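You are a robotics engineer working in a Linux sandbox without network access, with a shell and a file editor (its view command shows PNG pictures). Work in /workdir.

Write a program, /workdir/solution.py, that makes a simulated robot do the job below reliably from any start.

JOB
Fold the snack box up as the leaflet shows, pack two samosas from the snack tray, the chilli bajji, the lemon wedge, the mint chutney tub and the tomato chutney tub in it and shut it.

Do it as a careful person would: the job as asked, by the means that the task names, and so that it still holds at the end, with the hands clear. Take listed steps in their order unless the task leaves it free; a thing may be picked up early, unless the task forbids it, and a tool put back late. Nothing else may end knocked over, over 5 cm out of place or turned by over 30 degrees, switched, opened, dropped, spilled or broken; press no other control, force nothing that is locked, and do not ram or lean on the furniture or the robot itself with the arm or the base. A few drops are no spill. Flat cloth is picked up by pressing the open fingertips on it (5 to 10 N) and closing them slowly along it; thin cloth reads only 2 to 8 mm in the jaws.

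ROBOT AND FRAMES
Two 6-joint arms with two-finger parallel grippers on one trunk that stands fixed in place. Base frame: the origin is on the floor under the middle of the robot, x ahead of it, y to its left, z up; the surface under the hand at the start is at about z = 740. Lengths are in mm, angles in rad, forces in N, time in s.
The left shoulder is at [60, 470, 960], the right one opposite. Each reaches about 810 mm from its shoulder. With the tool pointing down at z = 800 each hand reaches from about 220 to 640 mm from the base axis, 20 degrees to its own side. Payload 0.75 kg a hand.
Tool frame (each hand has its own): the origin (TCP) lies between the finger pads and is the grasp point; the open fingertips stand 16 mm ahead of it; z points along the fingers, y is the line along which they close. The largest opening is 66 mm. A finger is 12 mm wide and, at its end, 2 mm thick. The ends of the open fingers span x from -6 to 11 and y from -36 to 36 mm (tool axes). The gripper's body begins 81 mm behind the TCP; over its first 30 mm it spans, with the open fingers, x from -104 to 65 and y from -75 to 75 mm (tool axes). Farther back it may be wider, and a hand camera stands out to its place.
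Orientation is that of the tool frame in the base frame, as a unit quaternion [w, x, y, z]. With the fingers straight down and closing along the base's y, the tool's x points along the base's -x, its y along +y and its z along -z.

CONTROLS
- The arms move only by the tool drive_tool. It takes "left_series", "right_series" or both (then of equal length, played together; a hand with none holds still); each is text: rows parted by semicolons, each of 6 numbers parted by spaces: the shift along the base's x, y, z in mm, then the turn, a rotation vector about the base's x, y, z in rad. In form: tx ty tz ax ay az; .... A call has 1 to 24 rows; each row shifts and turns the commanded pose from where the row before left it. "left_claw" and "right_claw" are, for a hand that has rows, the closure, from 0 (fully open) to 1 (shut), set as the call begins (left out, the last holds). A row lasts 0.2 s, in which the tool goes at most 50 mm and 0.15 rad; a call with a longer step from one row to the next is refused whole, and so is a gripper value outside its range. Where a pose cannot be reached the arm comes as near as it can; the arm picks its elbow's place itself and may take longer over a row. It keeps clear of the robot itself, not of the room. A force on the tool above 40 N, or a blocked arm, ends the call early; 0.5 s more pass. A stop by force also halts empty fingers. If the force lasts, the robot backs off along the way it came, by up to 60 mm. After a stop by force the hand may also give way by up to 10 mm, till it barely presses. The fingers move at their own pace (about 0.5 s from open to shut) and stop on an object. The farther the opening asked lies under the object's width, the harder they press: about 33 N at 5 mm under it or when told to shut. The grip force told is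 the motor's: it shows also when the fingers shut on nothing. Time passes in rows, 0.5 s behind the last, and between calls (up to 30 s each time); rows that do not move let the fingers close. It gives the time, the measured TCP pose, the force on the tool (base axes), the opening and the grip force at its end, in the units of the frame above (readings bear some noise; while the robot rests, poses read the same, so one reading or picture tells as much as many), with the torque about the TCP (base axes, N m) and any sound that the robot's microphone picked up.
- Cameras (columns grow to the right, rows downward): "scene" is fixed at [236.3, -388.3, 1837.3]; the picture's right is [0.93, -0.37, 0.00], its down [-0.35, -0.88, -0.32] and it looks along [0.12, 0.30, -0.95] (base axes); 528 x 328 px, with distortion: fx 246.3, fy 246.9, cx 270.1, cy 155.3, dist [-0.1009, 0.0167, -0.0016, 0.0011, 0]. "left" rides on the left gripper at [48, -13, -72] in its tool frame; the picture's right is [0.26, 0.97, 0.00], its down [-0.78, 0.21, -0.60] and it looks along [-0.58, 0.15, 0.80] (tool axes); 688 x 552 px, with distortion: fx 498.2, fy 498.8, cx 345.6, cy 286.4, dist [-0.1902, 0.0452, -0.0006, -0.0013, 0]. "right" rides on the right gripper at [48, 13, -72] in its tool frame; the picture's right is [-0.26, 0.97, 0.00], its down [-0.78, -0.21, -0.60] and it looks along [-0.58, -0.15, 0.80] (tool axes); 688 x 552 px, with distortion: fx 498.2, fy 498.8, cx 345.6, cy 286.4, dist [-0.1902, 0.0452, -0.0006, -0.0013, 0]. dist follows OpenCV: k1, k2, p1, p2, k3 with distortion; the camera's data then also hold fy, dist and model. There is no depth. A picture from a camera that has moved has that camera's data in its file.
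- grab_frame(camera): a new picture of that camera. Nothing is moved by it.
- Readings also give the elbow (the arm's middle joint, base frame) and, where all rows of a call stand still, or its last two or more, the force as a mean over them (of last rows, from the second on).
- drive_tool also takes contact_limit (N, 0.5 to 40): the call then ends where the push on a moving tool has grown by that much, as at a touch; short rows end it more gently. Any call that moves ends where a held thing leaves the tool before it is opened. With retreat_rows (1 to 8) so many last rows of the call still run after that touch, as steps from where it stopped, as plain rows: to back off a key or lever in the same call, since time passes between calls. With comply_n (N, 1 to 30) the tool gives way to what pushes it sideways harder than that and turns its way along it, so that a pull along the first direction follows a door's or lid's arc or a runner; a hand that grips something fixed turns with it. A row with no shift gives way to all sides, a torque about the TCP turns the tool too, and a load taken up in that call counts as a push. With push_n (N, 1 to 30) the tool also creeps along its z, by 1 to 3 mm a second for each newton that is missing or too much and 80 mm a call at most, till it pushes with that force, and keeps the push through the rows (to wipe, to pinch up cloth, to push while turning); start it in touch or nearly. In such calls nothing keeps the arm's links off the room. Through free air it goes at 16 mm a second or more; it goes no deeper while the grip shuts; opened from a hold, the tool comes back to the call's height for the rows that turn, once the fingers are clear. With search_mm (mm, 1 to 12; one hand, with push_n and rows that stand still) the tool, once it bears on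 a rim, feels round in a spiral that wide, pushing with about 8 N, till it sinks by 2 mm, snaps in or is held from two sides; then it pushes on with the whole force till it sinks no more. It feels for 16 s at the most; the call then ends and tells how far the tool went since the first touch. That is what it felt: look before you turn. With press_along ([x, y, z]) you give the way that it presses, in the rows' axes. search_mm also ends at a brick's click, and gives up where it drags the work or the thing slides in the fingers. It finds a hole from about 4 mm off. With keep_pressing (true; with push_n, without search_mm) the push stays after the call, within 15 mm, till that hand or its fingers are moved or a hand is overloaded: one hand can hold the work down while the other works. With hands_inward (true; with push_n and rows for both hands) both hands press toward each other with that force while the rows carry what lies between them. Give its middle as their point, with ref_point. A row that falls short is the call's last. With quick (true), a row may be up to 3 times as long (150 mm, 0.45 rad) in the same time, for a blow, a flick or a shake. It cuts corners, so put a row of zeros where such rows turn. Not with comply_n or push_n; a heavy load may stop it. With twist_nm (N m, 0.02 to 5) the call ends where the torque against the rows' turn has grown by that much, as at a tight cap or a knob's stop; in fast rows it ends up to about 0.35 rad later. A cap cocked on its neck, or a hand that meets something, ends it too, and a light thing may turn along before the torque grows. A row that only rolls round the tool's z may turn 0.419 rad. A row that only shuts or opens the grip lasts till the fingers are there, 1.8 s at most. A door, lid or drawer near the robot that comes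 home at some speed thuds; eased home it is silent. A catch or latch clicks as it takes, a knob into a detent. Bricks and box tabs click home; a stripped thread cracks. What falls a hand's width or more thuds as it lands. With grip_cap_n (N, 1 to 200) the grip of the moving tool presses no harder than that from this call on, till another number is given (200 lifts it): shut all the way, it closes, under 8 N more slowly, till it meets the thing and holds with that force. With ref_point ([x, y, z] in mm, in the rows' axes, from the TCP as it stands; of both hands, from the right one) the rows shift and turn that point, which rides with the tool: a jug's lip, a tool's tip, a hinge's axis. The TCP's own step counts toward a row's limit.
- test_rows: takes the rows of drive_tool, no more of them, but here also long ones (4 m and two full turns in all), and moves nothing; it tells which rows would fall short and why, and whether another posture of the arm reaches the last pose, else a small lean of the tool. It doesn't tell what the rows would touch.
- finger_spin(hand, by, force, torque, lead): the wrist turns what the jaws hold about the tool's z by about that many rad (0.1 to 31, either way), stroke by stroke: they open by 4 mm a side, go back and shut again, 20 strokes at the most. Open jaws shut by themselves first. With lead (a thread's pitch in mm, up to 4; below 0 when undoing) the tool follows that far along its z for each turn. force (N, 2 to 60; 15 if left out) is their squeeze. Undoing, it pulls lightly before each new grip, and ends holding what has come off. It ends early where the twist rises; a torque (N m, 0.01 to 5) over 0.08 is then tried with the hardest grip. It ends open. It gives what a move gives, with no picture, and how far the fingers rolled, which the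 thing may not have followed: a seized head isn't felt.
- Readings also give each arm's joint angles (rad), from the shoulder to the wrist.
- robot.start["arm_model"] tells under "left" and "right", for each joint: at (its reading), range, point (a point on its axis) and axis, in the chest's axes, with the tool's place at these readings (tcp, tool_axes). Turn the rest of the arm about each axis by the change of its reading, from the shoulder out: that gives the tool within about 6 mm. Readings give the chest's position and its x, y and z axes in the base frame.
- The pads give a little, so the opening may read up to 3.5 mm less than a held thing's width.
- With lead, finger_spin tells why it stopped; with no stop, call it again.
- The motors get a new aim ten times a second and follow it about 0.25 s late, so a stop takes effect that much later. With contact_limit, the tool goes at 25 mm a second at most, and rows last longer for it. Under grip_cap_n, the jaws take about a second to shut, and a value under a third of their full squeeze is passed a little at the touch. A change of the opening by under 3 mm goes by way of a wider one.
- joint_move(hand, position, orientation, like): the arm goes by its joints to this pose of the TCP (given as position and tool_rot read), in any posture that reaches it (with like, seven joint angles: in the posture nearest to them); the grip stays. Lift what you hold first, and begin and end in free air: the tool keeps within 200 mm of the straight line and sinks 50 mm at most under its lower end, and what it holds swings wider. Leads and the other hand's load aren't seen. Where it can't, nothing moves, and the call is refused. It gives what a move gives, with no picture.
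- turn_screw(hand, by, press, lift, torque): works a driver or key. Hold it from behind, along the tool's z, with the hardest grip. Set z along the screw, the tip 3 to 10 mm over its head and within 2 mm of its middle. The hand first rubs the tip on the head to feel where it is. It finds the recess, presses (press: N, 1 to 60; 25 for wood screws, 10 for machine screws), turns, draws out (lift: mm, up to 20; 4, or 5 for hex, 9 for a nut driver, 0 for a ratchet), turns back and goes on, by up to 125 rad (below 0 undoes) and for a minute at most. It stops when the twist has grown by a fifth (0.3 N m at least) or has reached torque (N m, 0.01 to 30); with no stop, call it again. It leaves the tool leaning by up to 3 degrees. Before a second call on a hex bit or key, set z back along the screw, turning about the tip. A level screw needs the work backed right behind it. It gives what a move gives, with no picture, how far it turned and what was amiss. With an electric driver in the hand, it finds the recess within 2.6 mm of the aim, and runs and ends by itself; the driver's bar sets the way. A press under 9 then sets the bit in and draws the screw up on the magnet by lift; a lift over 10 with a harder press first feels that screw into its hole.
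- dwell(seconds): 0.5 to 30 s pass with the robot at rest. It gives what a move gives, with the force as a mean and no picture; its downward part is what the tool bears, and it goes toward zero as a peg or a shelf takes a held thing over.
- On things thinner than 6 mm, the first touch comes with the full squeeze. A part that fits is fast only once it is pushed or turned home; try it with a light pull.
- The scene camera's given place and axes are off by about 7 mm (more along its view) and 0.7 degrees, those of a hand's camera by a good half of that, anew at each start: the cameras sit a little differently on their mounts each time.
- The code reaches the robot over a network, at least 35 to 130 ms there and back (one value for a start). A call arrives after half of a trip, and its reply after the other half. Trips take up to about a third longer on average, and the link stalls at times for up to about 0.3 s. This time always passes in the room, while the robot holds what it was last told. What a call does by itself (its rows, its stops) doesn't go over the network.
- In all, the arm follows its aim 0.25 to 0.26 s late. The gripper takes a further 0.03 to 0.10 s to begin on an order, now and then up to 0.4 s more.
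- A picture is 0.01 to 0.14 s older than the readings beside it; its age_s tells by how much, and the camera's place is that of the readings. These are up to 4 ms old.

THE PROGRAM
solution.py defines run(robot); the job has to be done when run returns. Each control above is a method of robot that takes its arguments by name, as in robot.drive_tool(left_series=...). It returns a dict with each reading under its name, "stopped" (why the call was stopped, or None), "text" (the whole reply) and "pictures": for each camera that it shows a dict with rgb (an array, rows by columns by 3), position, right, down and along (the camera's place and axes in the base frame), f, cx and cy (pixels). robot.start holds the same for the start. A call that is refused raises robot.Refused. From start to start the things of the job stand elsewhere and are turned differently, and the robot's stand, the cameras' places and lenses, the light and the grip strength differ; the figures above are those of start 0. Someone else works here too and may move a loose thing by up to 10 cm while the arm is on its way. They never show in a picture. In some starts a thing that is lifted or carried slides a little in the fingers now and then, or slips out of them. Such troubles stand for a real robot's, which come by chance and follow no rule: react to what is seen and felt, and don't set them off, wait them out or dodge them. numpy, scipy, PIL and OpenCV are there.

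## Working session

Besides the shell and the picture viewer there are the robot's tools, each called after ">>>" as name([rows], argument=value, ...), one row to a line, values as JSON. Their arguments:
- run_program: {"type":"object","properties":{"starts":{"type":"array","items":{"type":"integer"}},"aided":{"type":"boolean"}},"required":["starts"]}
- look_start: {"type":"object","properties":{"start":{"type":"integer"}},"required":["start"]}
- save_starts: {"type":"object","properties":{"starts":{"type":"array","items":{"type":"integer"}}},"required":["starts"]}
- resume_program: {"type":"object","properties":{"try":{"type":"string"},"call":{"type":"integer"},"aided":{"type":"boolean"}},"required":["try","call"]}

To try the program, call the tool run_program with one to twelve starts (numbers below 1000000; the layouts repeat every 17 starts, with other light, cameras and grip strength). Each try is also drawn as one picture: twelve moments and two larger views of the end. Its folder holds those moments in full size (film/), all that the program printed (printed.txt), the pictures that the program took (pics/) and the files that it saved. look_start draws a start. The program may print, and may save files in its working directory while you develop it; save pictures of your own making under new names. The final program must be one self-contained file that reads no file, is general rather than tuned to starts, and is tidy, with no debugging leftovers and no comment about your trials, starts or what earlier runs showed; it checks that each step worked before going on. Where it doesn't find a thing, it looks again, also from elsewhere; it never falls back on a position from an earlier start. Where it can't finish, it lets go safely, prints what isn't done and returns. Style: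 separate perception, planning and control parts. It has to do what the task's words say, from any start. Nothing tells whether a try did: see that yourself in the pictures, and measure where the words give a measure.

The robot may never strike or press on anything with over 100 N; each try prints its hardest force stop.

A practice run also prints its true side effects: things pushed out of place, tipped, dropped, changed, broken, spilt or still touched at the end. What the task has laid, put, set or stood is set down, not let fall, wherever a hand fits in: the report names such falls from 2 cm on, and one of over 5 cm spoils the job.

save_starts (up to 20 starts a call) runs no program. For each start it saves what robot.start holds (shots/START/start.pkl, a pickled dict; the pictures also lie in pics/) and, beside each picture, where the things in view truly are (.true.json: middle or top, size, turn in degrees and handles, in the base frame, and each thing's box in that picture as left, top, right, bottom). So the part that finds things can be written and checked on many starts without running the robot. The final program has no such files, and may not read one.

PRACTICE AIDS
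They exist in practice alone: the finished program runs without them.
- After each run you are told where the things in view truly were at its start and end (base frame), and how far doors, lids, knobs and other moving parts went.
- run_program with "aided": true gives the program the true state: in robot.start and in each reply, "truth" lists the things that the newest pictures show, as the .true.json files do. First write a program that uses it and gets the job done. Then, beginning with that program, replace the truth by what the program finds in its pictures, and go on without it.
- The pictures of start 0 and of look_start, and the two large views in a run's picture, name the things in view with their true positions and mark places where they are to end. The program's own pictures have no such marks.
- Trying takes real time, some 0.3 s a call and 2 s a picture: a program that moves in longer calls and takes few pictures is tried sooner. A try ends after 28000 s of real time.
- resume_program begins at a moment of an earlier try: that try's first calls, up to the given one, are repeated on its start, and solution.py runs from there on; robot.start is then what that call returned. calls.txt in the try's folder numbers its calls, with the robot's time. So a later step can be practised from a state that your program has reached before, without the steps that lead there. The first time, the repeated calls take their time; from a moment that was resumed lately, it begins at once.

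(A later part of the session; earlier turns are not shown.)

>>> run_program(starts=[97,98,99,100,101,85,86,87,88,89,90,91])

```text
start 97: the program ran to its end; ended at 1537 s after 628 calls; force stops 1, the hardest at 40 N; side effects: none; picture: runs/075_start97/film.png
truly, at the start (base frame, mm): snack box middle [392.0, -49.0, 741.0], turned 179.0 degrees; samosa middle [465.0, 308.0, 762.0], turned -105.0 degrees; snack box inside top [391.0, -51.0, 743.0], turned 179.0 degrees; samosa middle [520.0, 270.0, 762.0], turned -45.0 degrees; chilli bajji middle [621.0, 283.0, 756.0], turned -15.0 degrees; lemon wedge middle [611.0, 227.0, 755.0], turned -5.0 degrees; mint chutney tub middle [535.0, -433.0, 755.0], turned -118.0 degrees; tomato chutney tub middle [483.0, -553.0, 755.0], turned -14.0 degrees; snack box back wall middle [390.0, -170.0, 741.0], turned to -0.0 degrees (shut 90.0, open 0.0); snack box right back ear middle [269.0, -167.0, 741.0], turned to 0.0 degrees (shut 90.0, open 0.0); snack box lid middle [388.0, -285.0, 741.0], turned to 0.0 degrees (shut 90.0, open 0.0); snack box left back ear middle [510.0, -171.0, 741.0], turned to 0.0 degrees (shut 90.0, open 0.0); snack box right lid wing middle [277.0, -287.0, 741.0], turned to 0.0 degrees (shut 90.0, open 0.0); snack box right side middle [271.0, -47.0, 741.0], turned to 0.0 degrees (shut 90.0, open 0.0); snack box left lid wing middle [499.0, -290.0, 741.0], turned to 0.0 degrees (shut 90.0, open 0.0); snack box left side middle [512.0, -51.0, 741.0], turned to 0.0 degrees (shut 90.0, open 0.0)
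truly, at the end (base frame, mm): snack box inside top [357.0, 10.0, 743.0], turned 169.0 degrees; snack box wall top middle [375.0, 104.0, 790.0], turned to 89.7 degrees (shut 90.0, open 0.0); snack tray middle [557.0, 268.0, 746.0], turned -105.0 degrees; snack box front wall middle [376.0, 107.0, 766.0], turned to 89.4 degrees (shut 90.0, open 0.0); snack box inner wall middle [375.0, 100.0, 766.0], turned to 89.4 degrees (shut 90.0, open 0.0); snack box lid flap middle [374.0, 95.0, 764.0], turned to 85.5 degrees (shut 90.0, open 0.0); snack box back wall middle [339.0, -84.0, 766.0], turned to 87.5 degrees (shut 90.0, open 0.0); snack box right side middle [262.0, 30.0, 766.0], turned to 89.5 degrees (shut 90.0, open 0.0); snack box right lid wing middle [268.0, 25.0, 768.0], turned to 96.3 degrees (shut 90.0, open 0.0)
truly, parts that move: snack box back wall turns from 90 (shut) to 0 (open) degrees: -0 at the start, -1.6 to 90.5 on the way, 87.5 at the end; snack box right back ear turns from 90 (shut) to 0 (open) degrees: 0 at the start, -24.7 to 149.8 on the way, 89.4 at the end; snack box lid turns from 90 (shut) to 0 (open) degrees: 0 at the start, -1 to 94.2 on the way, 94.2 at the end; snack box left back ear turns from 90 (shut) to 0 (open) degrees: 0 at the start, -9.5 to 148.8 on the way, 89.4 at the end; snack box right lid wing turns from 90 (shut) to 0 (open) degrees: 0 at the start, -0.7 to 166.2 on the way, 96.3 at the end; snack box right side turns from 90 (shut) to 0 (open) degrees: 0 at the start, 0 to 145 on the way, 89.5 at the end; snack box left lid wing turns from 90 (shut) to 0 (open) degrees: 0 at the start, 0 to 166.3 on the way, 97 at the end; snack box left side turns from 90 (shut) to 0 (open) degrees: 0 at the start, 0 to 139.1 on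 the way, 89.2 at the end
The box is folded, packed and shut.

start 98: the program ran to its end; ended at 1275 s after 534 calls; force stops 0; side effects: none; picture: runs/075_start98/film.png
truly, at the start (base frame, mm): snack box middle [438.0, -32.0, 741.0], turned 169.0 degrees; samosa middle [488.0, 349.0, 762.0], turned 163.0 degrees; snack box inside top [437.0, -34.0, 743.0], turned 169.0 degrees; samosa middle [555.0, 342.0, 762.0], turned 103.0 degrees; chilli bajji middle [405.0, 290.0, 756.0], turned -167.0 degrees; lemon wedge middle [387.0, 345.0, 755.0], turned -157.0 degrees; mint chutney tub middle [566.0, -440.0, 755.0], turned -9.0 degrees; tomato chutney tub middle [422.0, -486.0, 755.0], turned 140.0 degrees; snack box back wall middle [415.0, -151.0, 741.0], turned to -0.0 degrees (shut 90.0, open 0.0); snack box right back ear middle [297.0, -128.0, 741.0], turned to 0.0 degrees (shut 90.0, open 0.0); snack box lid middle [393.0, -264.0, 741.0], turned to 0.0 degrees (shut 90.0, open 0.0); snack box right lid wing middle [283.0, -247.0, 741.0], turned to 0.0 degrees (shut 90.0, open 0.0); snack box left back ear middle [533.0, -173.0, 741.0], turned to 0.0 degrees (shut 90.0, open 0.0); snack box right side middle [319.0, -10.0, 741.0], turned to 0.0 degrees (shut 90.0, open 0.0); snack box left lid wing middle [501.0, -289.0, 741.0], turned to 0.0 degrees (shut 90.0, open 0.0); snack box left side middle [556.0, -55.0, 741.0], turned to 0.0 degrees (shut 90.0, open 0.0)
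truly, at the end (base frame, mm): snack box inside top [387.0, -8.0, 743.0], turned 180.0 degrees; snack tray middle [455.0, 341.0, 746.0], turned 104.0 degrees; snack box wall top middle [388.0, 88.0, 790.0], turned to 90.2 degrees (shut 90.0, open 0.0); snack box back wall middle [387.0, -104.0, 766.0], turned to 87.5 degrees (shut 90.0, open 0.0); snack box front wall middle [388.0, 91.0, 766.0], turned to 89.4 degrees (shut 90.0, open 0.0); snack box inner wall middle [388.0, 84.0, 766.0], turned to 88.9 degrees (shut 90.0, open 0.0); snack box lid flap middle [388.0, 79.0, 764.0], turned to 85.3 degrees (shut 90.0, open 0.0); snack box lid middle [387.0, -13.0, 786.0], turned to 94.4 degrees (shut 90.0, open 0.0)
truly, parts that move: snack box back wall turns from 90 (shut) to 0 (open) degrees: -0 at the start, -1.9 to 90.5 on the way, 87.5 at the end; snack box right back ear turns from 90 (shut) to 0 (open) degrees: 0 at the start, -18.4 to 148.1 on the way, 89.4 at the end; snack box lid turns from 90 (shut) to 0 (open) degrees: 0 at the start, -1 to 94.4 on the way, 94.4 at the end; snack box right lid wing turns from 90 (shut) to 0 (open) degrees: 0 at the start, 0 to 172 on the way, 92.9 at the end; snack box left back ear turns from 90 (shut) to 0 (open) degrees: 0 at the start, -9.3 to 149.2 on the way, 89.4 at the end; snack box right side turns from 90 (shut) to 0 (open) degrees: 0 at the start, 0 to 142.7 on the way, 89.2 at the end; snack box left lid wing turns from 90 (shut) to 0 (open) degrees: 0 at the start, 0 to 167.2 on the way, 99.3 at the end; snack box left side turns from 90 (shut) to 0 (open) degrees: 0 at the start, 0 to 139 on the way, 89.2 at the end
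The box is folded, packed and shut.

start 99: the program ran to its end; ended at 1239 s after 518 calls; force stops 0; side effects: none; picture: runs/075_start99/film.png
truly, at the start (base frame, mm): snack box middle [448.0, -47.0, 741.0], turned 173.0 degrees; samosa middle [583.0, 335.0, 762.0], turned 161.0 degrees; snack box inside top [448.0, -49.0, 743.0], turned 173.0 degrees; samosa middle [650.0, 324.0, 762.0], turned 101.0 degrees; chilli bajji middle [498.0, 280.0, 756.0], turned -169.0 degrees; lemon wedge middle [483.0, 336.0, 755.0], turned -159.0 degrees; mint chutney tub middle [395.0, -500.0, 755.0], turned -27.0 degrees; tomato chutney tub middle [587.0, -502.0, 755.0], turned -36.0 degrees; snack box back wall middle [433.0, -167.0, 741.0], turned to -0.0 degrees (shut 90.0, open 0.0); snack box right back ear middle [313.0, -151.0, 741.0], turned to 0.0 degrees (shut 90.0, open 0.0); snack box lid middle [418.0, -282.0, 741.0], turned to 0.0 degrees (shut 90.0, open 0.0); snack box right side middle [328.0, -32.0, 741.0], turned to 0.0 degrees (shut 90.0, open 0.0); snack box right lid wing middle [307.0, -270.0, 741.0], turned to 0.0 degrees (shut 90.0, open 0.0); snack box left back ear middle [552.0, -182.0, 741.0], turned to 0.0 degrees (shut 90.0, open 0.0); snack box left lid wing middle [527.0, -299.0, 741.0], turned to 0.0 degrees (shut 90.0, open 0.0); snack box left side middle [568.0, -63.0, 741.0], turned to 0.0 degrees (shut 90.0, open 0.0)
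truly, at the end (base frame, mm): snack box middle [389.0, 5.0, 741.0], turned 176.0 degrees; snack box inside top [389.0, 4.0, 743.0], turned 176.0 degrees; snack tray middle [557.0, 320.0, 746.0], turned 100.0 degrees; snack box wall top middle [396.0, 99.0, 790.0], turned to 90.6 degrees (shut 90.0, open 0.0); snack box front wall middle [396.0, 102.0, 766.0], turned to 89.4 degrees (shut 90.0, open 0.0); snack box inner wall middle [395.0, 95.0, 766.0], turned to 88.6 degrees (shut 90.0, open 0.0); snack box lid flap middle [395.0, 90.0, 766.0], turned to 85.8 degrees (shut 90.0, open 0.0); snack box back wall middle [382.0, -92.0, 766.0], turned to 87.5 degrees (shut 90.0, open 0.0)
truly, parts that move: snack box back wall turns from 90 (shut) to 0 (open) degrees: -0 at the start, -1.9 to 90.5 on the way, 87.5 at the end; snack box right back ear turns from 90 (shut) to 0 (open) degrees: 0 at the start, -12 to 149.6 on the way, 89.4 at the end; snack box lid turns from 90 (shut) to 0 (open) degrees: 0 at the start, -1 to 93.9 on the way, 93.9 at the end; snack box right side turns from 90 (shut) to 0 (open) degrees: 0 at the start, 0 to 140.3 on the way, 89.4 at the end; snack box right lid wing turns from 90 (shut) to 0 (open) degrees: 0 at the start, -0.2 to 164.4 on the way, 95.8 at the end; snack box left back ear turns from 90 (shut) to 0 (open) degrees: 0 at the start, -9.1 to 149.1 on the way, 89.5 at the end; snack box left lid wing turns from 90 (shut) to 0 (open) degrees: 0 at the start, 0 to 167.6 on the way, 97.7 at the end; snack box left side turns from 90 (shut) to 0 (open) degrees: 0 at the start, 0 to 138.9 on the way, 91.1 at the end
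The box is folded, packed and shut.

start 100: the program ran to its end; ended at 1254 s after 520 calls; force stops 0; side effects: none; picture: runs/075_start100/film.png
truly, at the start (base frame, mm): snack box middle [457.0, 21.0, 741.0], turned 180.0 degrees; samosa middle [492.0, 417.0, 762.0], turned 162.0 degrees; snack box inside top [457.0, 19.0, 743.0], turned 180.0 degrees; samosa middle [559.0, 407.0, 762.0], turned 102.0 degrees; chilli bajji middle [408.0, 360.0, 756.0], turned -168.0 degrees; lemon wedge middle [392.0, 415.0, 755.0], turned -158.0 degrees; mint chutney tub middle [353.0, -388.0, 755.0], turned 40.0 degrees; tomato chutney tub middle [548.0, -442.0, 755.0], turned -22.0 degrees; snack box right back ear middle [335.0, -98.0, 741.0], turned to 0.0 degrees (shut 90.0, open 0.0); snack box right side middle [336.0, 22.0, 741.0], turned to 0.0 degrees (shut 90.0, open 0.0); snack box back wall middle [456.0, -100.0, 741.0], turned to -0.0 degrees (shut 90.0, open 0.0); snack box right lid wing middle [344.0, -218.0, 741.0], turned to 0.0 degrees (shut 90.0, open 0.0); snack box lid middle [455.0, -215.0, 741.0], turned to 0.0 degrees (shut 90.0, open 0.0); snack box right front ear middle [337.0, 144.0, 741.0], turned to -0.0 degrees (shut 90.0, open 0.0); snack box front wall middle [458.0, 142.0, 741.0], turned to -0.0 degrees (shut 90.0, open 0.0); snack box left back ear middle [576.0, -100.0, 741.0], turned to 0.0 degrees (shut 90.0, open 0.0)
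truly, at the end (base frame, mm): snack box inside top [401.0, 15.0, 743.0], turned -176.0 degrees; snack tray middle [472.0, 398.0, 746.0], turned 103.0 degrees; snack box wall top middle [394.0, 110.0, 790.0], turned to 90.3 degrees (shut 90.0, open 0.0); snack box front wall middle [394.0, 113.0, 766.0], turned to 89.4 degrees (shut 90.0, open 0.0); snack box inner wall middle [395.0, 106.0, 766.0], turned to 88.8 degrees (shut 90.0, open 0.0); snack box lid flap middle [395.0, 101.0, 764.0], turned to 85.3 degrees (shut 90.0, open 0.0); snack box back wall middle [407.0, -81.0, 766.0], turned to 87.5 degrees (shut 90.0, open 0.0)
truly, parts that move: snack box right back ear turns from 90 (shut) to 0 (open) degrees: 0 at the start, -10.6 to 149.8 on the way, 89.4 at the end; snack box right side turns from 90 (shut) to 0 (open) degrees: 0 at the start, 0 to 139.6 on the way, 89.2 at the end; snack box back wall turns from 90 (shut) to 0 (open) degrees: -0 at the start, -1.3 to 90.5 on the way, 87.5 at the end; snack box right lid wing turns from 90 (shut) to 0 (open) degrees: 0 at the start, 0 to 168.7 on the way, 99.5 at the end; snack box lid turns from 90 (shut) to 0 (open) degrees: 0 at the start, -1 to 94.4 on the way, 94.4 at the end; snack box right front ear turns from 90 (shut) to 0 (open) degrees: -0 at the start, -0.6 to 149.4 on the way, 89.6 at the end; snack box front wall turns from 90 (shut) to 0 (open) degrees: -0 at the start, -0 to 90.6 on the way, 89.4 at the end; snack box left back ear turns from 90 (shut) to 0 (open) degrees: 0 at the start, -8.8 to 148.9 on the way, 89.5 at the end
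The box is folded, packed and shut.

start 101: the program ran to its end; ended at 1408 s after 605 calls; force stops 0; side effects: none; picture: runs/075_start101/film.png
truly, at the start (base frame, mm): snack box middle [375.0, 76.0, 741.0], turned 176.0 degrees; samosa middle [508.0, 491.0, 762.0], turned -150.0 degrees; snack box inside top [375.0, 74.0, 743.0], turned 176.0 degrees; samosa middle [519.0, 424.0, 762.0], turned -90.0 degrees; chilli bajji middle [598.0, 361.0, 756.0], turned -60.0 degrees; lemon wedge middle [551.0, 329.0, 755.0], turned -51.0 degrees; mint chutney tub middle [327.0, -348.0, 755.0], turned -151.0 degrees; tomato chutney tub middle [338.0, -503.0, 755.0], turned 9.0 degrees; snack box right back ear middle [246.0, -35.0, 741.0], turned to 0.0 degrees (shut 90.0, open 0.0); snack box back wall middle [366.0, -45.0, 741.0], turned to -0.0 degrees (shut 90.0, open 0.0); snack box right lid wing middle [247.0, -155.0, 741.0], turned to 0.0 degrees (shut 90.0, open 0.0); snack box right side middle [255.0, 85.0, 741.0], turned to 0.0 degrees (shut 90.0, open 0.0); snack box lid middle [358.0, -160.0, 741.0], turned to 0.0 degrees (shut 90.0, open 0.0); snack box inner wall middle [389.0, 250.0, 741.0], turned to 0.0 degrees (shut 90.0, open 0.0); snack box wall top middle [387.0, 223.0, 741.0], turned to -0.0 degrees (shut 90.0, open 0.0); snack tray middle [541.0, 404.0, 746.0], turned -150.0 degrees
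truly, at the end (base frame, mm): snack box inside top [381.0, 16.0, 743.0], turned -180.0 degrees; snack tray middle [539.0, 403.0, 746.0], turned -150.0 degrees; snack box wall top middle [380.0, 111.0, 789.0], turned to 90.6 degrees (shut 90.0, open 0.0); snack box front wall middle [380.0, 114.0, 766.0], turned to 89.4 degrees (shut 90.0, open 0.0); snack box inner wall middle [380.0, 107.0, 766.0], turned to 88.5 degrees (shut 90.0, open 0.0); snack box lid flap middle [380.0, 103.0, 764.0], turned to 85.5 degrees (shut 90.0, open 0.0); snack box back wall middle [381.0, -80.0, 766.0], turned to 87.5 degrees (shut 90.0, open 0.0); snack box lid middle [381.0, 10.0, 787.0], turned to 94.2 degrees (shut 90.0, open 0.0)
truly, parts that move: snack box right back ear turns from 90 (shut) to 0 (open) degrees: 0 at the start, -11.9 to 149.7 on the way, 89.4 at the end; snack box back wall turns from 90 (shut) to 0 (open) degrees: -0 at the start, -1.4 to 90.5 on the way, 87.5 at the end; snack box right lid wing turns from 90 (shut) to 0 (open) degrees: 0 at the start, 0 to 172 on the way, 101.5 at the end; snack box right side turns from 90 (shut) to 0 (open) degrees: 0 at the start, 0 to 140.3 on the way, 89.5 at the end; snack box lid turns from 90 (shut) to 0 (open) degrees: 0 at the start, -1 to 94.2 on the way, 94.2 at the end; snack box inner wall turns from 90 (shut) to 0 (open) degrees: 0 at the start, 0 to 105.3 on the way, 88.5 at the end; snack box wall top turns from 90 (shut) to 0 (open) degrees: -0 at the start, -0.1 to 97.7 on the way, 90.6 at the end; snack box lid flap turns from 90 (shut) to 0 (open) degrees: 0 at the start, -19.4 to 104.2 on the way, 85.5 at the end
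The box is folded, packed and shut.

start 85: the program ran to its end; ended at 1301 s after 555 calls; force stops 0; side effects: none; picture: runs/075_start85/film.png
truly, at the start (base frame, mm): snack box middle [461.0, 15.0, 741.0], turned 158.0 degrees; samosa middle [375.0, 326.0, 762.0], turned -34.0 degrees; snack box inside top [460.0, 13.0, 743.0], turned 158.0 degrees; samosa middle [430.0, 365.0, 762.0], turned 26.0 degrees; chilli bajji middle [450.0, 465.0, 756.0], turned 56.0 degrees; lemon wedge middle [500.0, 437.0, 755.0], turned 66.0 degrees; mint chutney tub middle [421.0, -384.0, 755.0], turned 104.0 degrees; tomato chutney tub middle [470.0, -486.0, 755.0], turned 14.0 degrees; snack box right back ear middle [304.0, -50.0, 741.0], turned to 0.0 degrees (shut 90.0, open 0.0); snack box right front ear middle [396.0, 174.0, 741.0], turned to -0.0 degrees (shut 90.0, open 0.0); snack box right lid wing middle [267.0, -164.0, 741.0], turned to 0.0 degrees (shut 90.0, open 0.0); snack box back wall middle [415.0, -97.0, 741.0], turned to -0.0 degrees (shut 90.0, open 0.0); snack box lid middle [370.0, -204.0, 741.0], turned to 0.0 degrees (shut 90.0, open 0.0); snack box right side middle [349.0, 61.0, 741.0], turned to 0.0 degrees (shut 90.0, open 0.0); snack box wall top middle [517.0, 152.0, 741.0], turned to -0.0 degrees (shut 90.0, open 0.0); snack box inner wall middle [528.0, 176.0, 741.0], turned to 0.0 degrees (shut 90.0, open 0.0)
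truly, at the end (base frame, mm): snack box inside top [383.0, 10.0, 743.0], turned 179.0 degrees; snack tray middle [435.0, 395.0, 746.0], turned -34.0 degrees; snack box wall top middle [384.0, 106.0, 790.0], turned to 90.2 degrees (shut 90.0, open 0.0); snack box front wall middle [384.0, 109.0, 766.0], turned to 89.4 degrees (shut 90.0, open 0.0); snack box inner wall middle [384.0, 102.0, 766.0], turned to 88.9 degrees (shut 90.0, open 0.0); snack box lid flap middle [384.0, 97.0, 764.0], turned to 85.5 degrees (shut 90.0, open 0.0); snack box back wall middle [381.0, -86.0, 766.0], turned to 87.5 degrees (shut 90.0, open 0.0)
truly, parts that move: snack box right back ear turns from 90 (shut) to 0 (open) degrees: 0 at the start, -22.8 to 150 on the way, 89.4 at the end; snack box right front ear turns from 90 (shut) to 0 (open) degrees: -0 at the start, -9.5 to 148.3 on the way, 89.6 at the end; snack box right lid wing turns from 90 (shut) to 0 (open) degrees: 0 at the start, 0 to 165.4 on the way, 95.3 at the end; snack box back wall turns from 90 (shut) to 0 (open) degrees: -0 at the start, -1.3 to 88.7 on the way, 87.5 at the end; snack box lid turns from 90 (shut) to 0 (open) degrees: 0 at the start, -1 to 94.2 on the way, 94.2 at the end; snack box right side turns from 90 (shut) to 0 (open) degrees: 0 at the start, 0 to 144.3 on the way, 89.5 at the end; snack box wall top turns from 90 (shut) to 0 (open) degrees: -0 at the start, -0.1 to 97.9 on the way, 90.2 at the end; snack box inner wall turns from 90 (shut) to 0 (open) degrees: 0 at the start, 0 to 110.3 on the way, 88.9 at the end
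The box is folded, packed and shut.

start 86: the program ran to its end; ended at 1269 s after 520 calls; force stops 0; side effects: none; picture: runs/075_start86/film.png
truly, at the start (base frame, mm): snack box middle [469.0, 71.0, 741.0], turned -179.0 degrees; samosa middle [437.0, 501.0, 762.0], turned 178.0 degrees; snack box inside top [469.0, 70.0, 743.0], turned -179.0 degrees; samosa middle [504.0, 510.0, 762.0], turned 118.0 degrees; chilli bajji middle [371.0, 423.0, 756.0], turned -152.0 degrees; lemon wedge middle [340.0, 472.0, 755.0], turned -142.0 degrees; mint chutney tub middle [467.0, -361.0, 755.0], turned 55.0 degrees; tomato chutney tub middle [414.0, -472.0, 755.0], turned 47.0 degrees; snack box right front ear middle [345.0, 191.0, 741.0], turned to -0.0 degrees (shut 90.0, open 0.0); snack box inner wall middle [465.0, 246.0, 741.0], turned to 0.0 degrees (shut 90.0, open 0.0); snack box wall top middle [465.0, 220.0, 741.0], turned to -0.0 degrees (shut 90.0, open 0.0); snack box front wall middle [466.0, 192.0, 741.0], turned to -0.0 degrees (shut 90.0, open 0.0); snack box right side middle [348.0, 69.0, 741.0], turned to 0.0 degrees (shut 90.0, open 0.0); snack tray middle [415.0, 479.0, 746.0], turned 118.0 degrees; snack box left front ear middle [586.0, 197.0, 741.0], turned to -0.0 degrees (shut 90.0, open 0.0); snack box right back ear middle [351.0, -52.0, 741.0], turned to 0.0 degrees (shut 90.0, open 0.0)
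truly, at the end (base frame, mm): snack box inside top [368.0, 20.0, 743.0], turned -179.0 degrees; snack tray middle [416.0, 481.0, 746.0], turned 117.0 degrees; snack box wall top middle [367.0, 115.0, 790.0], turned to 89.9 degrees (shut 90.0, open 0.0); snack box front wall middle [367.0, 119.0, 766.0], turned to 89.4 degrees (shut 90.0, open 0.0); snack box inner wall middle [367.0, 112.0, 766.0], turned to 89.3 degrees (shut 90.0, open 0.0); snack box lid flap middle [367.0, 107.0, 764.0], turned to 85.5 degrees (shut 90.0, open 0.0); snack box back wall middle [370.0, -76.0, 766.0], turned to 87.5 degrees (shut 90.0, open 0.0); snack box lid middle [368.0, 15.0, 787.0], turned to 94.2 degrees (shut 90.0, open 0.0); snack box right side middle [272.0, 20.0, 766.0], turned to 89.5 degrees (shut 90.0, open 0.0)
truly, parts that move: snack box right front ear turns from 90 (shut) to 0 (open) degrees: -0 at the start, -0.6 to 148.8 on the way, 89.6 at the end; snack box inner wall turns from 90 (shut) to 0 (open) degrees: 0 at the start, 0 to 109.4 on the way, 89.3 at the end; snack box wall top turns from 90 (shut) to 0 (open) degrees: -0 at the start, -0.1 to 98 on the way, 89.9 at the end; snack box front wall turns from 90 (shut) to 0 (open) degrees: -0 at the start, -0 to 90.6 on the way, 89.4 at the end; snack box right side turns from 90 (shut) to 0 (open) degrees: 0 at the start, 0 to 141.4 on the way, 89.5 at the end; snack box left front ear turns from 90 (shut) to 0 (open) degrees: -0 at the start, -9.2 to 148.3 on the way, 89.6 at the end; snack box right back ear turns from 90 (shut) to 0 (open) degrees: 0 at the start, -14.2 to 149.6 on the way, 89.4 at the end; snack box lid flap turns from 90 (shut) to 0 (open) degrees: 0 at the start, -25.7 to 106.7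 on the way, 85.5 at the end
The box is folded, packed and shut.

start 87: the program ran to its end; ended at 1204 s after 500 calls; force stops 0; side effects: none; picture: runs/075_start87/film.png
truly, at the start (base frame, mm): snack box middle [424.0, -28.0, 741.0], turned 170.0 degrees; samosa middle [589.0, 349.0, 762.0], turned -73.0 degrees; snack box inside top [423.0, -29.0, 743.0], turned 170.0 degrees; samosa middle [558.0, 410.0, 762.0], turned -133.0 degrees; chilli bajji middle [684.0, 313.0, 756.0], turned -43.0 degrees; mint chutney tub middle [380.0, -489.0, 755.0], turned -46.0 degrees; tomato chutney tub middle [504.0, -466.0, 755.0], turned -18.0 degrees; snack box right back ear middle [284.0, -125.0, 741.0], turned to 0.0 degrees (shut 90.0, open 0.0); snack box back wall middle [403.0, -147.0, 741.0], turned to -0.0 degrees (shut 90.0, open 0.0); snack box right side middle [305.0, -7.0, 741.0], turned to 0.0 degrees (shut 90.0, open 0.0); snack box right lid wing middle [273.0, -244.0, 741.0], turned to 0.0 degrees (shut 90.0, open 0.0); snack box lid middle [383.0, -260.0, 741.0], turned to 0.0 degrees (shut 90.0, open 0.0); snack box left back ear middle [521.0, -167.0, 741.0], turned to 0.0 degrees (shut 90.0, open 0.0); snack box left side middle [542.0, -49.0, 741.0], turned to 0.0 degrees (shut 90.0, open 0.0); snack box left lid wing middle [491.0, -283.0, 741.0], turned to 0.0 degrees (shut 90.0, open 0.0); snack box right front ear middle [326.0, 114.0, 741.0], turned to -0.0 degrees (shut 90.0, open 0.0)
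truly, at the end (base frame, mm): snack box wall top middle [391.0, 122.0, 790.0], turned to 89.7 degrees (shut 90.0, open 0.0); snack box front wall middle [391.0, 125.0, 766.0], turned to 89.4 degrees (shut 90.0, open 0.0); snack box inner wall middle [392.0, 118.0, 766.0], turned to 89.4 degrees (shut 90.0, open 0.0); snack box lid flap middle [392.0, 114.0, 766.0], turned to 86.0 degrees (shut 90.0, open 0.0); snack tray middle [611.0, 337.0, 746.0], turned -132.0 degrees; snack box back wall middle [393.0, -69.0, 766.0], turned to 87.5 degrees (shut 90.0, open 0.0); snack box lid middle [392.0, 21.0, 788.0], turned to 93.7 degrees (shut 90.0, open 0.0); snack box right side middle [295.0, 28.0, 766.0], turned to 89.4 degrees (shut 90.0, open 0.0); snack box right lid wing middle [303.0, 24.0, 769.0], turned to 99.6 degrees (shut 90.0, open 0.0)
truly, parts that move: snack box right back ear turns from 90 (shut) to 0 (open) degrees: 0 at the start, -14.9 to 148.5 on the way, 89.4 at the end; snack box back wall turns from 90 (shut) to 0 (open) degrees: -0 at the start, -1.1 to 87.7 on the way, 87.5 at the end; snack box right side turns from 90 (shut) to 0 (open) degrees: 0 at the start, 0 to 141.7 on the way, 89.4 at the end; snack box right lid wing turns from 90 (shut) to 0 (open) degrees: 0 at the start, -0.1 to 168.4 on the way, 99.6 at the end; snack box lid turns from 90 (shut) to 0 (open) degrees: 0 at the start, -1 to 93.7 on the way, 93.7 at the end; snack box left back ear turns from 90 (shut) to 0 (open) degrees: 0 at the start, -8.8 to 149.4 on the way, 89.5 at the end; snack box left side turns from 90 (shut) to 0 (open) degrees: 0 at the start, 0 to 138.8 on the way, 91.1 at the end; snack box left lid wing turns from 90 (shut) to 0 (open) degrees: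 0 at the start, 0 to 160.1 on the way, 93.5 at the end
The box is folded, packed and shut.

start 88: the program ran to its end; ended at 1874 s after 765 calls; force stops 1, the hardest at 40 N; side effects: none; picture: runs/075_start88/film.png
truly, at the start (base frame, mm): snack box middle [429.0, -191.0, 741.0], turned 29.0 degrees; samosa middle [325.0, 375.0, 762.0], turned -99.0 degrees; snack box inside top [428.0, -189.0, 743.0], turned 29.0 degrees; samosa middle [324.0, 443.0, 762.0], turned -159.0 degrees; chilli bajji middle [395.0, 302.0, 756.0], turned -69.0 degrees; lemon wedge middle [343.0, 276.0, 755.0], turned -59.0 degrees; mint chutney tub middle [241.0, -328.0, 755.0], turned 162.0 degrees; tomato chutney tub middle [362.0, -452.0, 755.0], turned -133.0 degrees; snack box lid flap middle [263.0, 114.0, 741.0], turned to 0.0 degrees (shut 90.0, open 0.0); snack box right lid wing middle [412.0, 72.0, 741.0], turned to 0.0 degrees (shut 90.0, open 0.0); snack box lid middle [316.0, 17.0, 741.0], turned to 0.0 degrees (shut 90.0, open 0.0); snack box left back ear middle [266.0, -143.0, 741.0], turned to 0.0 degrees (shut 90.0, open 0.0); snack box left side middle [323.0, -249.0, 741.0], turned to 0.0 degrees (shut 90.0, open 0.0); snack box back wall middle [371.0, -85.0, 741.0], turned to -0.0 degrees (shut 90.0, open 0.0); snack box left lid wing middle [217.0, -34.0, 741.0], turned to 0.0 degrees (shut 90.0, open 0.0); snack tray middle [344.0, 352.0, 746.0], turned -159.0 degrees
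truly, at the end (base frame, mm): snack box inside top [395.0, -21.0, 743.0], turned 179.0 degrees; snack tray middle [349.0, 348.0, 746.0], turned -158.0 degrees; snack box back wall middle [393.0, -117.0, 766.0], turned to 87.5 degrees (shut 90.0, open 0.0); snack box wall top middle [398.0, 74.0, 790.0], turned to 90.5 degrees (shut 90.0, open 0.0); snack box front wall middle [398.0, 78.0, 766.0], turned to 89.4 degrees (shut 90.0, open 0.0); snack box inner wall middle [398.0, 71.0, 766.0], turned to 88.6 degrees (shut 90.0, open 0.0); snack box lid flap middle [397.0, 66.0, 766.0], turned to 86.0 degrees (shut 90.0, open 0.0); snack box lid middle [395.0, -26.0, 788.0], turned to 93.6 degrees (shut 90.0, open 0.0); snack box right lid wing middle [306.0, -21.0, 769.0], turned to 97.5 degrees (shut 90.0, open 0.0)
truly, parts that move: snack box lid flap turns from 90 (shut) to 0 (open) degrees: 0 at the start, -11.6 to 101.5 on the way, 86 at the end; snack box right lid wing turns from 90 (shut) to 0 (open) degrees: 0 at the start, 0 to 172 on the way, 97.5 at the end; snack box lid turns from 90 (shut) to 0 (open) degrees: 0 at the start, -1 to 93.6 on the way, 93.6 at the end; snack box left back ear turns from 90 (shut) to 0 (open) degrees: 0 at the start, -8.4 to 149.7 on the way, 89.4 at the end; snack box left side turns from 90 (shut) to 0 (open) degrees: 0 at the start, -0.1 to 138.6 on the way, 89.4 at the end; snack box back wall turns from 90 (shut) to 0 (open) degrees: -0 at the start, -1.1 to 90.5 on the way, 87.5 at the end; snack box left lid wing turns from 90 (shut) to 0 (open) degrees: 0 at the start, -0.1 to 159.8 on the way, 94.2 at the end; snack box left front ear turns from 90 (shut) to 0 (open) degrees: -0 at the start, -8.5 to 147.5 on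 the way, 89.6 at the end
The box is folded, packed and shut.

start 89: the program ran to its end; ended at 1195 s after 509 calls; force stops 0; side effects: none; picture: runs/075_start89/film.png
truly, at the start (base frame, mm): snack box middle [380.0, -4.0, 741.0], turned 174.0 degrees; samosa middle [682.0, 363.0, 762.0], turned 165.0 degrees; snack box inside top [380.0, -6.0, 743.0], turned 174.0 degrees; samosa middle [749.0, 357.0, 762.0], turned 105.0 degrees; chilli bajji middle [601.0, 301.0, 756.0], turned -165.0 degrees; lemon wedge middle [581.0, 356.0, 755.0], turned -155.0 degrees; mint chutney tub middle [533.0, -470.0, 755.0], turned -131.0 degrees; tomato chutney tub middle [537.0, -384.0, 755.0], turned -121.0 degrees; snack box lid flap middle [345.0, -350.0, 741.0], turned to 0.0 degrees (shut 90.0, open 0.0); snack box lid middle [356.0, -239.0, 741.0], turned to 0.0 degrees (shut 90.0, open 0.0); snack box right lid wing middle [246.0, -232.0, 741.0], turned to 0.0 degrees (shut 90.0, open 0.0)
truly, at the end (base frame, mm): snack box inside top [394.0, 10.0, 743.0], turned 178.0 degrees; snack box wall top middle [398.0, 105.0, 789.0], turned to 90.8 degrees (shut 90.0, open 0.0); snack box front wall middle [399.0, 109.0, 766.0], turned to 89.4 degrees (shut 90.0, open 0.0); snack box inner wall middle [398.0, 101.0, 766.0], turned to 88.4 degrees (shut 90.0, open 0.0); snack box lid flap middle [398.0, 97.0, 764.0], turned to 85.3 degrees (shut 90.0, open 0.0); snack box back wall middle [390.0, -86.0, 766.0], turned to 87.5 degrees (shut 90.0, open 0.0); snack tray middle [664.0, 343.0, 746.0], turned 105.0 degrees
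truly, parts that move: snack box lid flap turns from 90 (shut) to 0 (open) degrees: 0 at the start, -24.8 to 99.5 on the way, 85.3 at the end; snack box lid turns from 90 (shut) to 0 (open) degrees: 0 at the start, -1 to 94.4 on the way, 94.4 at the end; snack box right lid wing turns from 90 (shut) to 0 (open) degrees: 0 at the start, 0 to 166.5 on the way, 96.4 at the end; snack box left lid wing turns from 90 (shut) to 0 (open) degrees: 0 at the start, 0 to 172 on the way, 100.9 at the end; snack box inner wall turns from 90 (shut) to 0 (open) degrees: 0 at the start, 0 to 105.1 on the way, 88.4 at the end; snack box right front ear turns from 90 (shut) to 0 (open) degrees: -0 at the start, -6.2 to 149.2 on the way, 89.6 at the end; snack box wall top turns from 90 (shut) to 0 (open) degrees: -0 at the start, -0.1 to 98.2 on the way, 90.8 at the end; snack box back wall turns from 90 (shut) to 0 (open) degrees: -0 at the start, -0.7 to 90.5 on the way, 87.5 at the end
The box is folded, packed and shut.

start 90: the program ran to its end; ended at 1368 s after 602 calls; force stops 1, the hardest at 40 N; side effects: none; picture: runs/075_start90/film.png
truly, at the start (base frame, mm): snack box middle [437.0, 62.0, 741.0], turned 176.0 degrees; samosa middle [574.0, 366.0, 762.0], turned 87.0 degrees; snack box inside top [437.0, 60.0, 743.0], turned 176.0 degrees; samosa middle [581.0, 299.0, 762.0], turned 27.0 degrees; chilli bajji middle [497.0, 433.0, 756.0], turned 117.0 degrees; lemon wedge middle [546.0, 463.0, 755.0], turned 127.0 degrees; mint chutney tub middle [377.0, -496.0, 755.0], turned -133.0 degrees; tomato chutney tub middle [276.0, -292.0, 755.0], turned 101.0 degrees; snack box right back ear middle [309.0, -50.0, 741.0], turned to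 0.0 degrees (shut 90.0, open 0.0); snack box back wall middle [429.0, -59.0, 741.0], turned to -0.0 degrees (shut 90.0, open 0.0); snack box right side middle [316.0, 70.0, 741.0], turned to 0.0 degrees (shut 90.0, open 0.0); snack box right front ear middle [324.0, 192.0, 741.0], turned to -0.0 degrees (shut 90.0, open 0.0); snack box right lid wing middle [311.0, -170.0, 741.0], turned to 0.0 degrees (shut 90.0, open 0.0); snack box wall top middle [446.0, 210.0, 741.0], turned to -0.0 degrees (shut 90.0, open 0.0); snack box inner wall middle [448.0, 237.0, 741.0], turned to 0.0 degrees (shut 90.0, open 0.0); snack box front wall middle [445.0, 182.0, 741.0], turned to -0.0 degrees (shut 90.0, open 0.0)
truly, at the end (base frame, mm): snack box middle [384.0, 18.0, 741.0], turned 179.0 degrees; snack box inside top [384.0, 16.0, 743.0], turned 179.0 degrees; snack tray middle [551.0, 385.0, 746.0], turned 28.0 degrees; snack box wall top middle [385.0, 111.0, 790.0], turned to 90.0 degrees (shut 90.0, open 0.0); snack box front wall middle [385.0, 114.0, 766.0], turned to 89.4 degrees (shut 90.0, open 0.0); snack box inner wall middle [385.0, 107.0, 766.0], turned to 89.1 degrees (shut 90.0, open 0.0); snack box lid flap middle [385.0, 103.0, 764.0], turned to 85.5 degrees (shut 90.0, open 0.0); snack box back wall middle [383.0, -80.0, 766.0], turned to 87.5 degrees (shut 90.0, open 0.0)
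truly, parts that move: snack box right back ear turns from 90 (shut) to 0 (open) degrees: 0 at the start, -14.3 to 147.3 on the way, 89.4 at the end; snack box back wall turns from 90 (shut) to 0 (open) degrees: -0 at the start, -1.2 to 90.5 on the way, 87.5 at the end; snack box right side turns from 90 (shut) to 0 (open) degrees: 0 at the start, 0 to 141.4 on the way, 89.5 at the end; snack box right front ear turns from 90 (shut) to 0 (open) degrees: -0 at the start, -1 to 149 on the way, 89.6 at the end; snack box right lid wing turns from 90 (shut) to 0 (open) degrees: 0 at the start, 0 to 172 on the way, 100.4 at the end; snack box wall top turns from 90 (shut) to 0 (open) degrees: -0 at the start, -0.1 to 98.3 on the way, 90 at the end; snack box inner wall turns from 90 (shut) to 0 (open) degrees: 0 at the start, 0 to 108.9 on the way, 89.1 at the end; snack box front wall turns from 90 (shut) to 0 (open) degrees: -0 at the start, -0 to 90.9 on the way, 89.4 at the end
The box is folded, packed and shut.

start 91: the program ran to its end; ended at 114 s after 68 calls; force stops 0; side effects: none; picture: runs/075_start91/film.png
truly, at the start (base frame, mm): snack box middle [332.0, 39.0, 741.0], turned 174.0 degrees; samosa middle [391.0, 365.0, 762.0], turned -40.0 degrees; snack box inside top [332.0, 37.0, 743.0], turned 174.0 degrees; samosa middle [333.0, 399.0, 762.0], turned -100.0 degrees; chilli bajji middle [490.0, 386.0, 756.0], turned -10.0 degrees; lemon wedge middle [485.0, 329.0, 755.0], turned 0.0 degrees; mint chutney tub middle [263.0, -388.0, 755.0], turned -67.0 degrees; tomato chutney tub middle [377.0, -389.0, 755.0], turned -102.0 degrees; snack box inner wall middle [351.0, 213.0, 741.0], turned to 0.0 degrees (shut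 90.0, open 0.0); snack tray middle [421.0, 369.0, 746.0], turned -100.0 degrees; snack box wall top middle [348.0, 186.0, 741.0], turned to -0.0 degrees (shut 90.0, open 0.0); snack box back wall middle [319.0, -81.0, 741.0], turned to -0.0 degrees (shut 90.0, open 0.0); snack box left front ear middle [465.0, 147.0, 741.0], turned to -0.0 degrees (shut 90.0, open 0.0); snack box front wall middle [345.0, 159.0, 741.0], turned to -0.0 degrees (shut 90.0, open 0.0); snack box left back ear middle [439.0, -94.0, 741.0], turned to 0.0 degrees (shut 90.0, open 0.0); snack box left side middle [452.0, 26.0, 741.0], turned to 0.0 degrees (shut 90.0, open 0.0)
truly, at the end (base frame, mm): snack box middle [332.0, 39.0, 741.0], turned 174.0 degrees; samosa middle [391.0, 365.0, 762.0], turned -40.0 degrees; samosa middle [333.0, 399.0, 762.0], turned -100.0 degrees; chilli bajji middle [490.0, 386.0, 756.0], turned -10.0 degrees; lemon wedge middle [485.0, 329.0, 755.0], turned 0.0 degrees; mint chutney tub middle [263.0, -388.0, 755.0], turned -67.0 degrees; tomato chutney tub middle [377.0, -389.0, 755.0], turned -102.0 degrees; snack box lid flap middle [295.0, -307.0, 741.0], turned to 0.0 degrees (shut 90.0, open 0.0); snack tray middle [421.0, 369.0, 746.0], turned -100.0 degrees; snack box inner wall middle [351.0, 213.0, 741.0], turned to 0.0 degrees (shut 90.0, open 0.0); snack box lid middle [307.0, -196.0, 741.0], turned to 0.0 degrees (shut 90.0, open 0.0); snack box left lid wing middle [417.0, -211.0, 741.0], turned to 0.0 degrees (shut 90.0, open 0.0); snack box wall top middle [348.0, 186.0, 741.0], turned to -0.0 degrees (shut 90.0, open 0.0); snack box front wall middle [345.0, 159.0, 741.0], turned to -0.0 degrees (shut 90.0, open 0.0); snack box left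 front ear middle [465.0, 147.0, 741.0], turned to -0.0 degrees (shut 90.0, open 0.0); snack box back wall middle [319.0, -81.0, 741.0], turned to -0.0 degrees (shut 90.0, open 0.0)
truly, parts that move: snack box inner wall turns from 90 (shut) to 0 (open) degrees: 0 at the start, 0 to 0 on the way, 0 at the end; snack box wall top turns from 90 (shut) to 0 (open) degrees: -0 at the start, -0 to -0 on the way, -0 at the end; snack box back wall turns from 90 (shut) to 0 (open) degrees: -0 at the start, -0 to -0 on the way, -0 at the end; snack box left front ear turns from 90 (shut) to 0 (open) degrees: -0 at the start, -0 to -0 on the way, -0 at the end; snack box front wall turns from 90 (shut) to 0 (open) degrees: -0 at the start, -0 to -0 on the way, -0 at the end; snack box left back ear turns from 90 (shut) to 0 (open) degrees: 0 at the start, 0 to 0 on the way, 0 at the end; snack box left side turns from 90 (shut) to 0 (open) degrees: 0 at the start, 0 to 0 on the way, 0 at the end; snack box lid flap turns from 90 (shut) to 0 (open) degrees: 0 at the start, 0 to 0 on the way, 0 at the end
Not done: find the blank; find the things to pack; fold the near side up; fold both sides up; turn the front ears in; fold the front wall up and over; turn the inner wall down; press the inner wall's tabs home; turn the back ears in; fold the back wall up; fold the lid's wings and flap in; pack a samosa; pack a samosa; pack a chilli bajji; pack a lemon wedge; pack a mint chutney tub; pack a tomato chutney tub; shut the lid. Stopped because the blank cannot be made out.
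```

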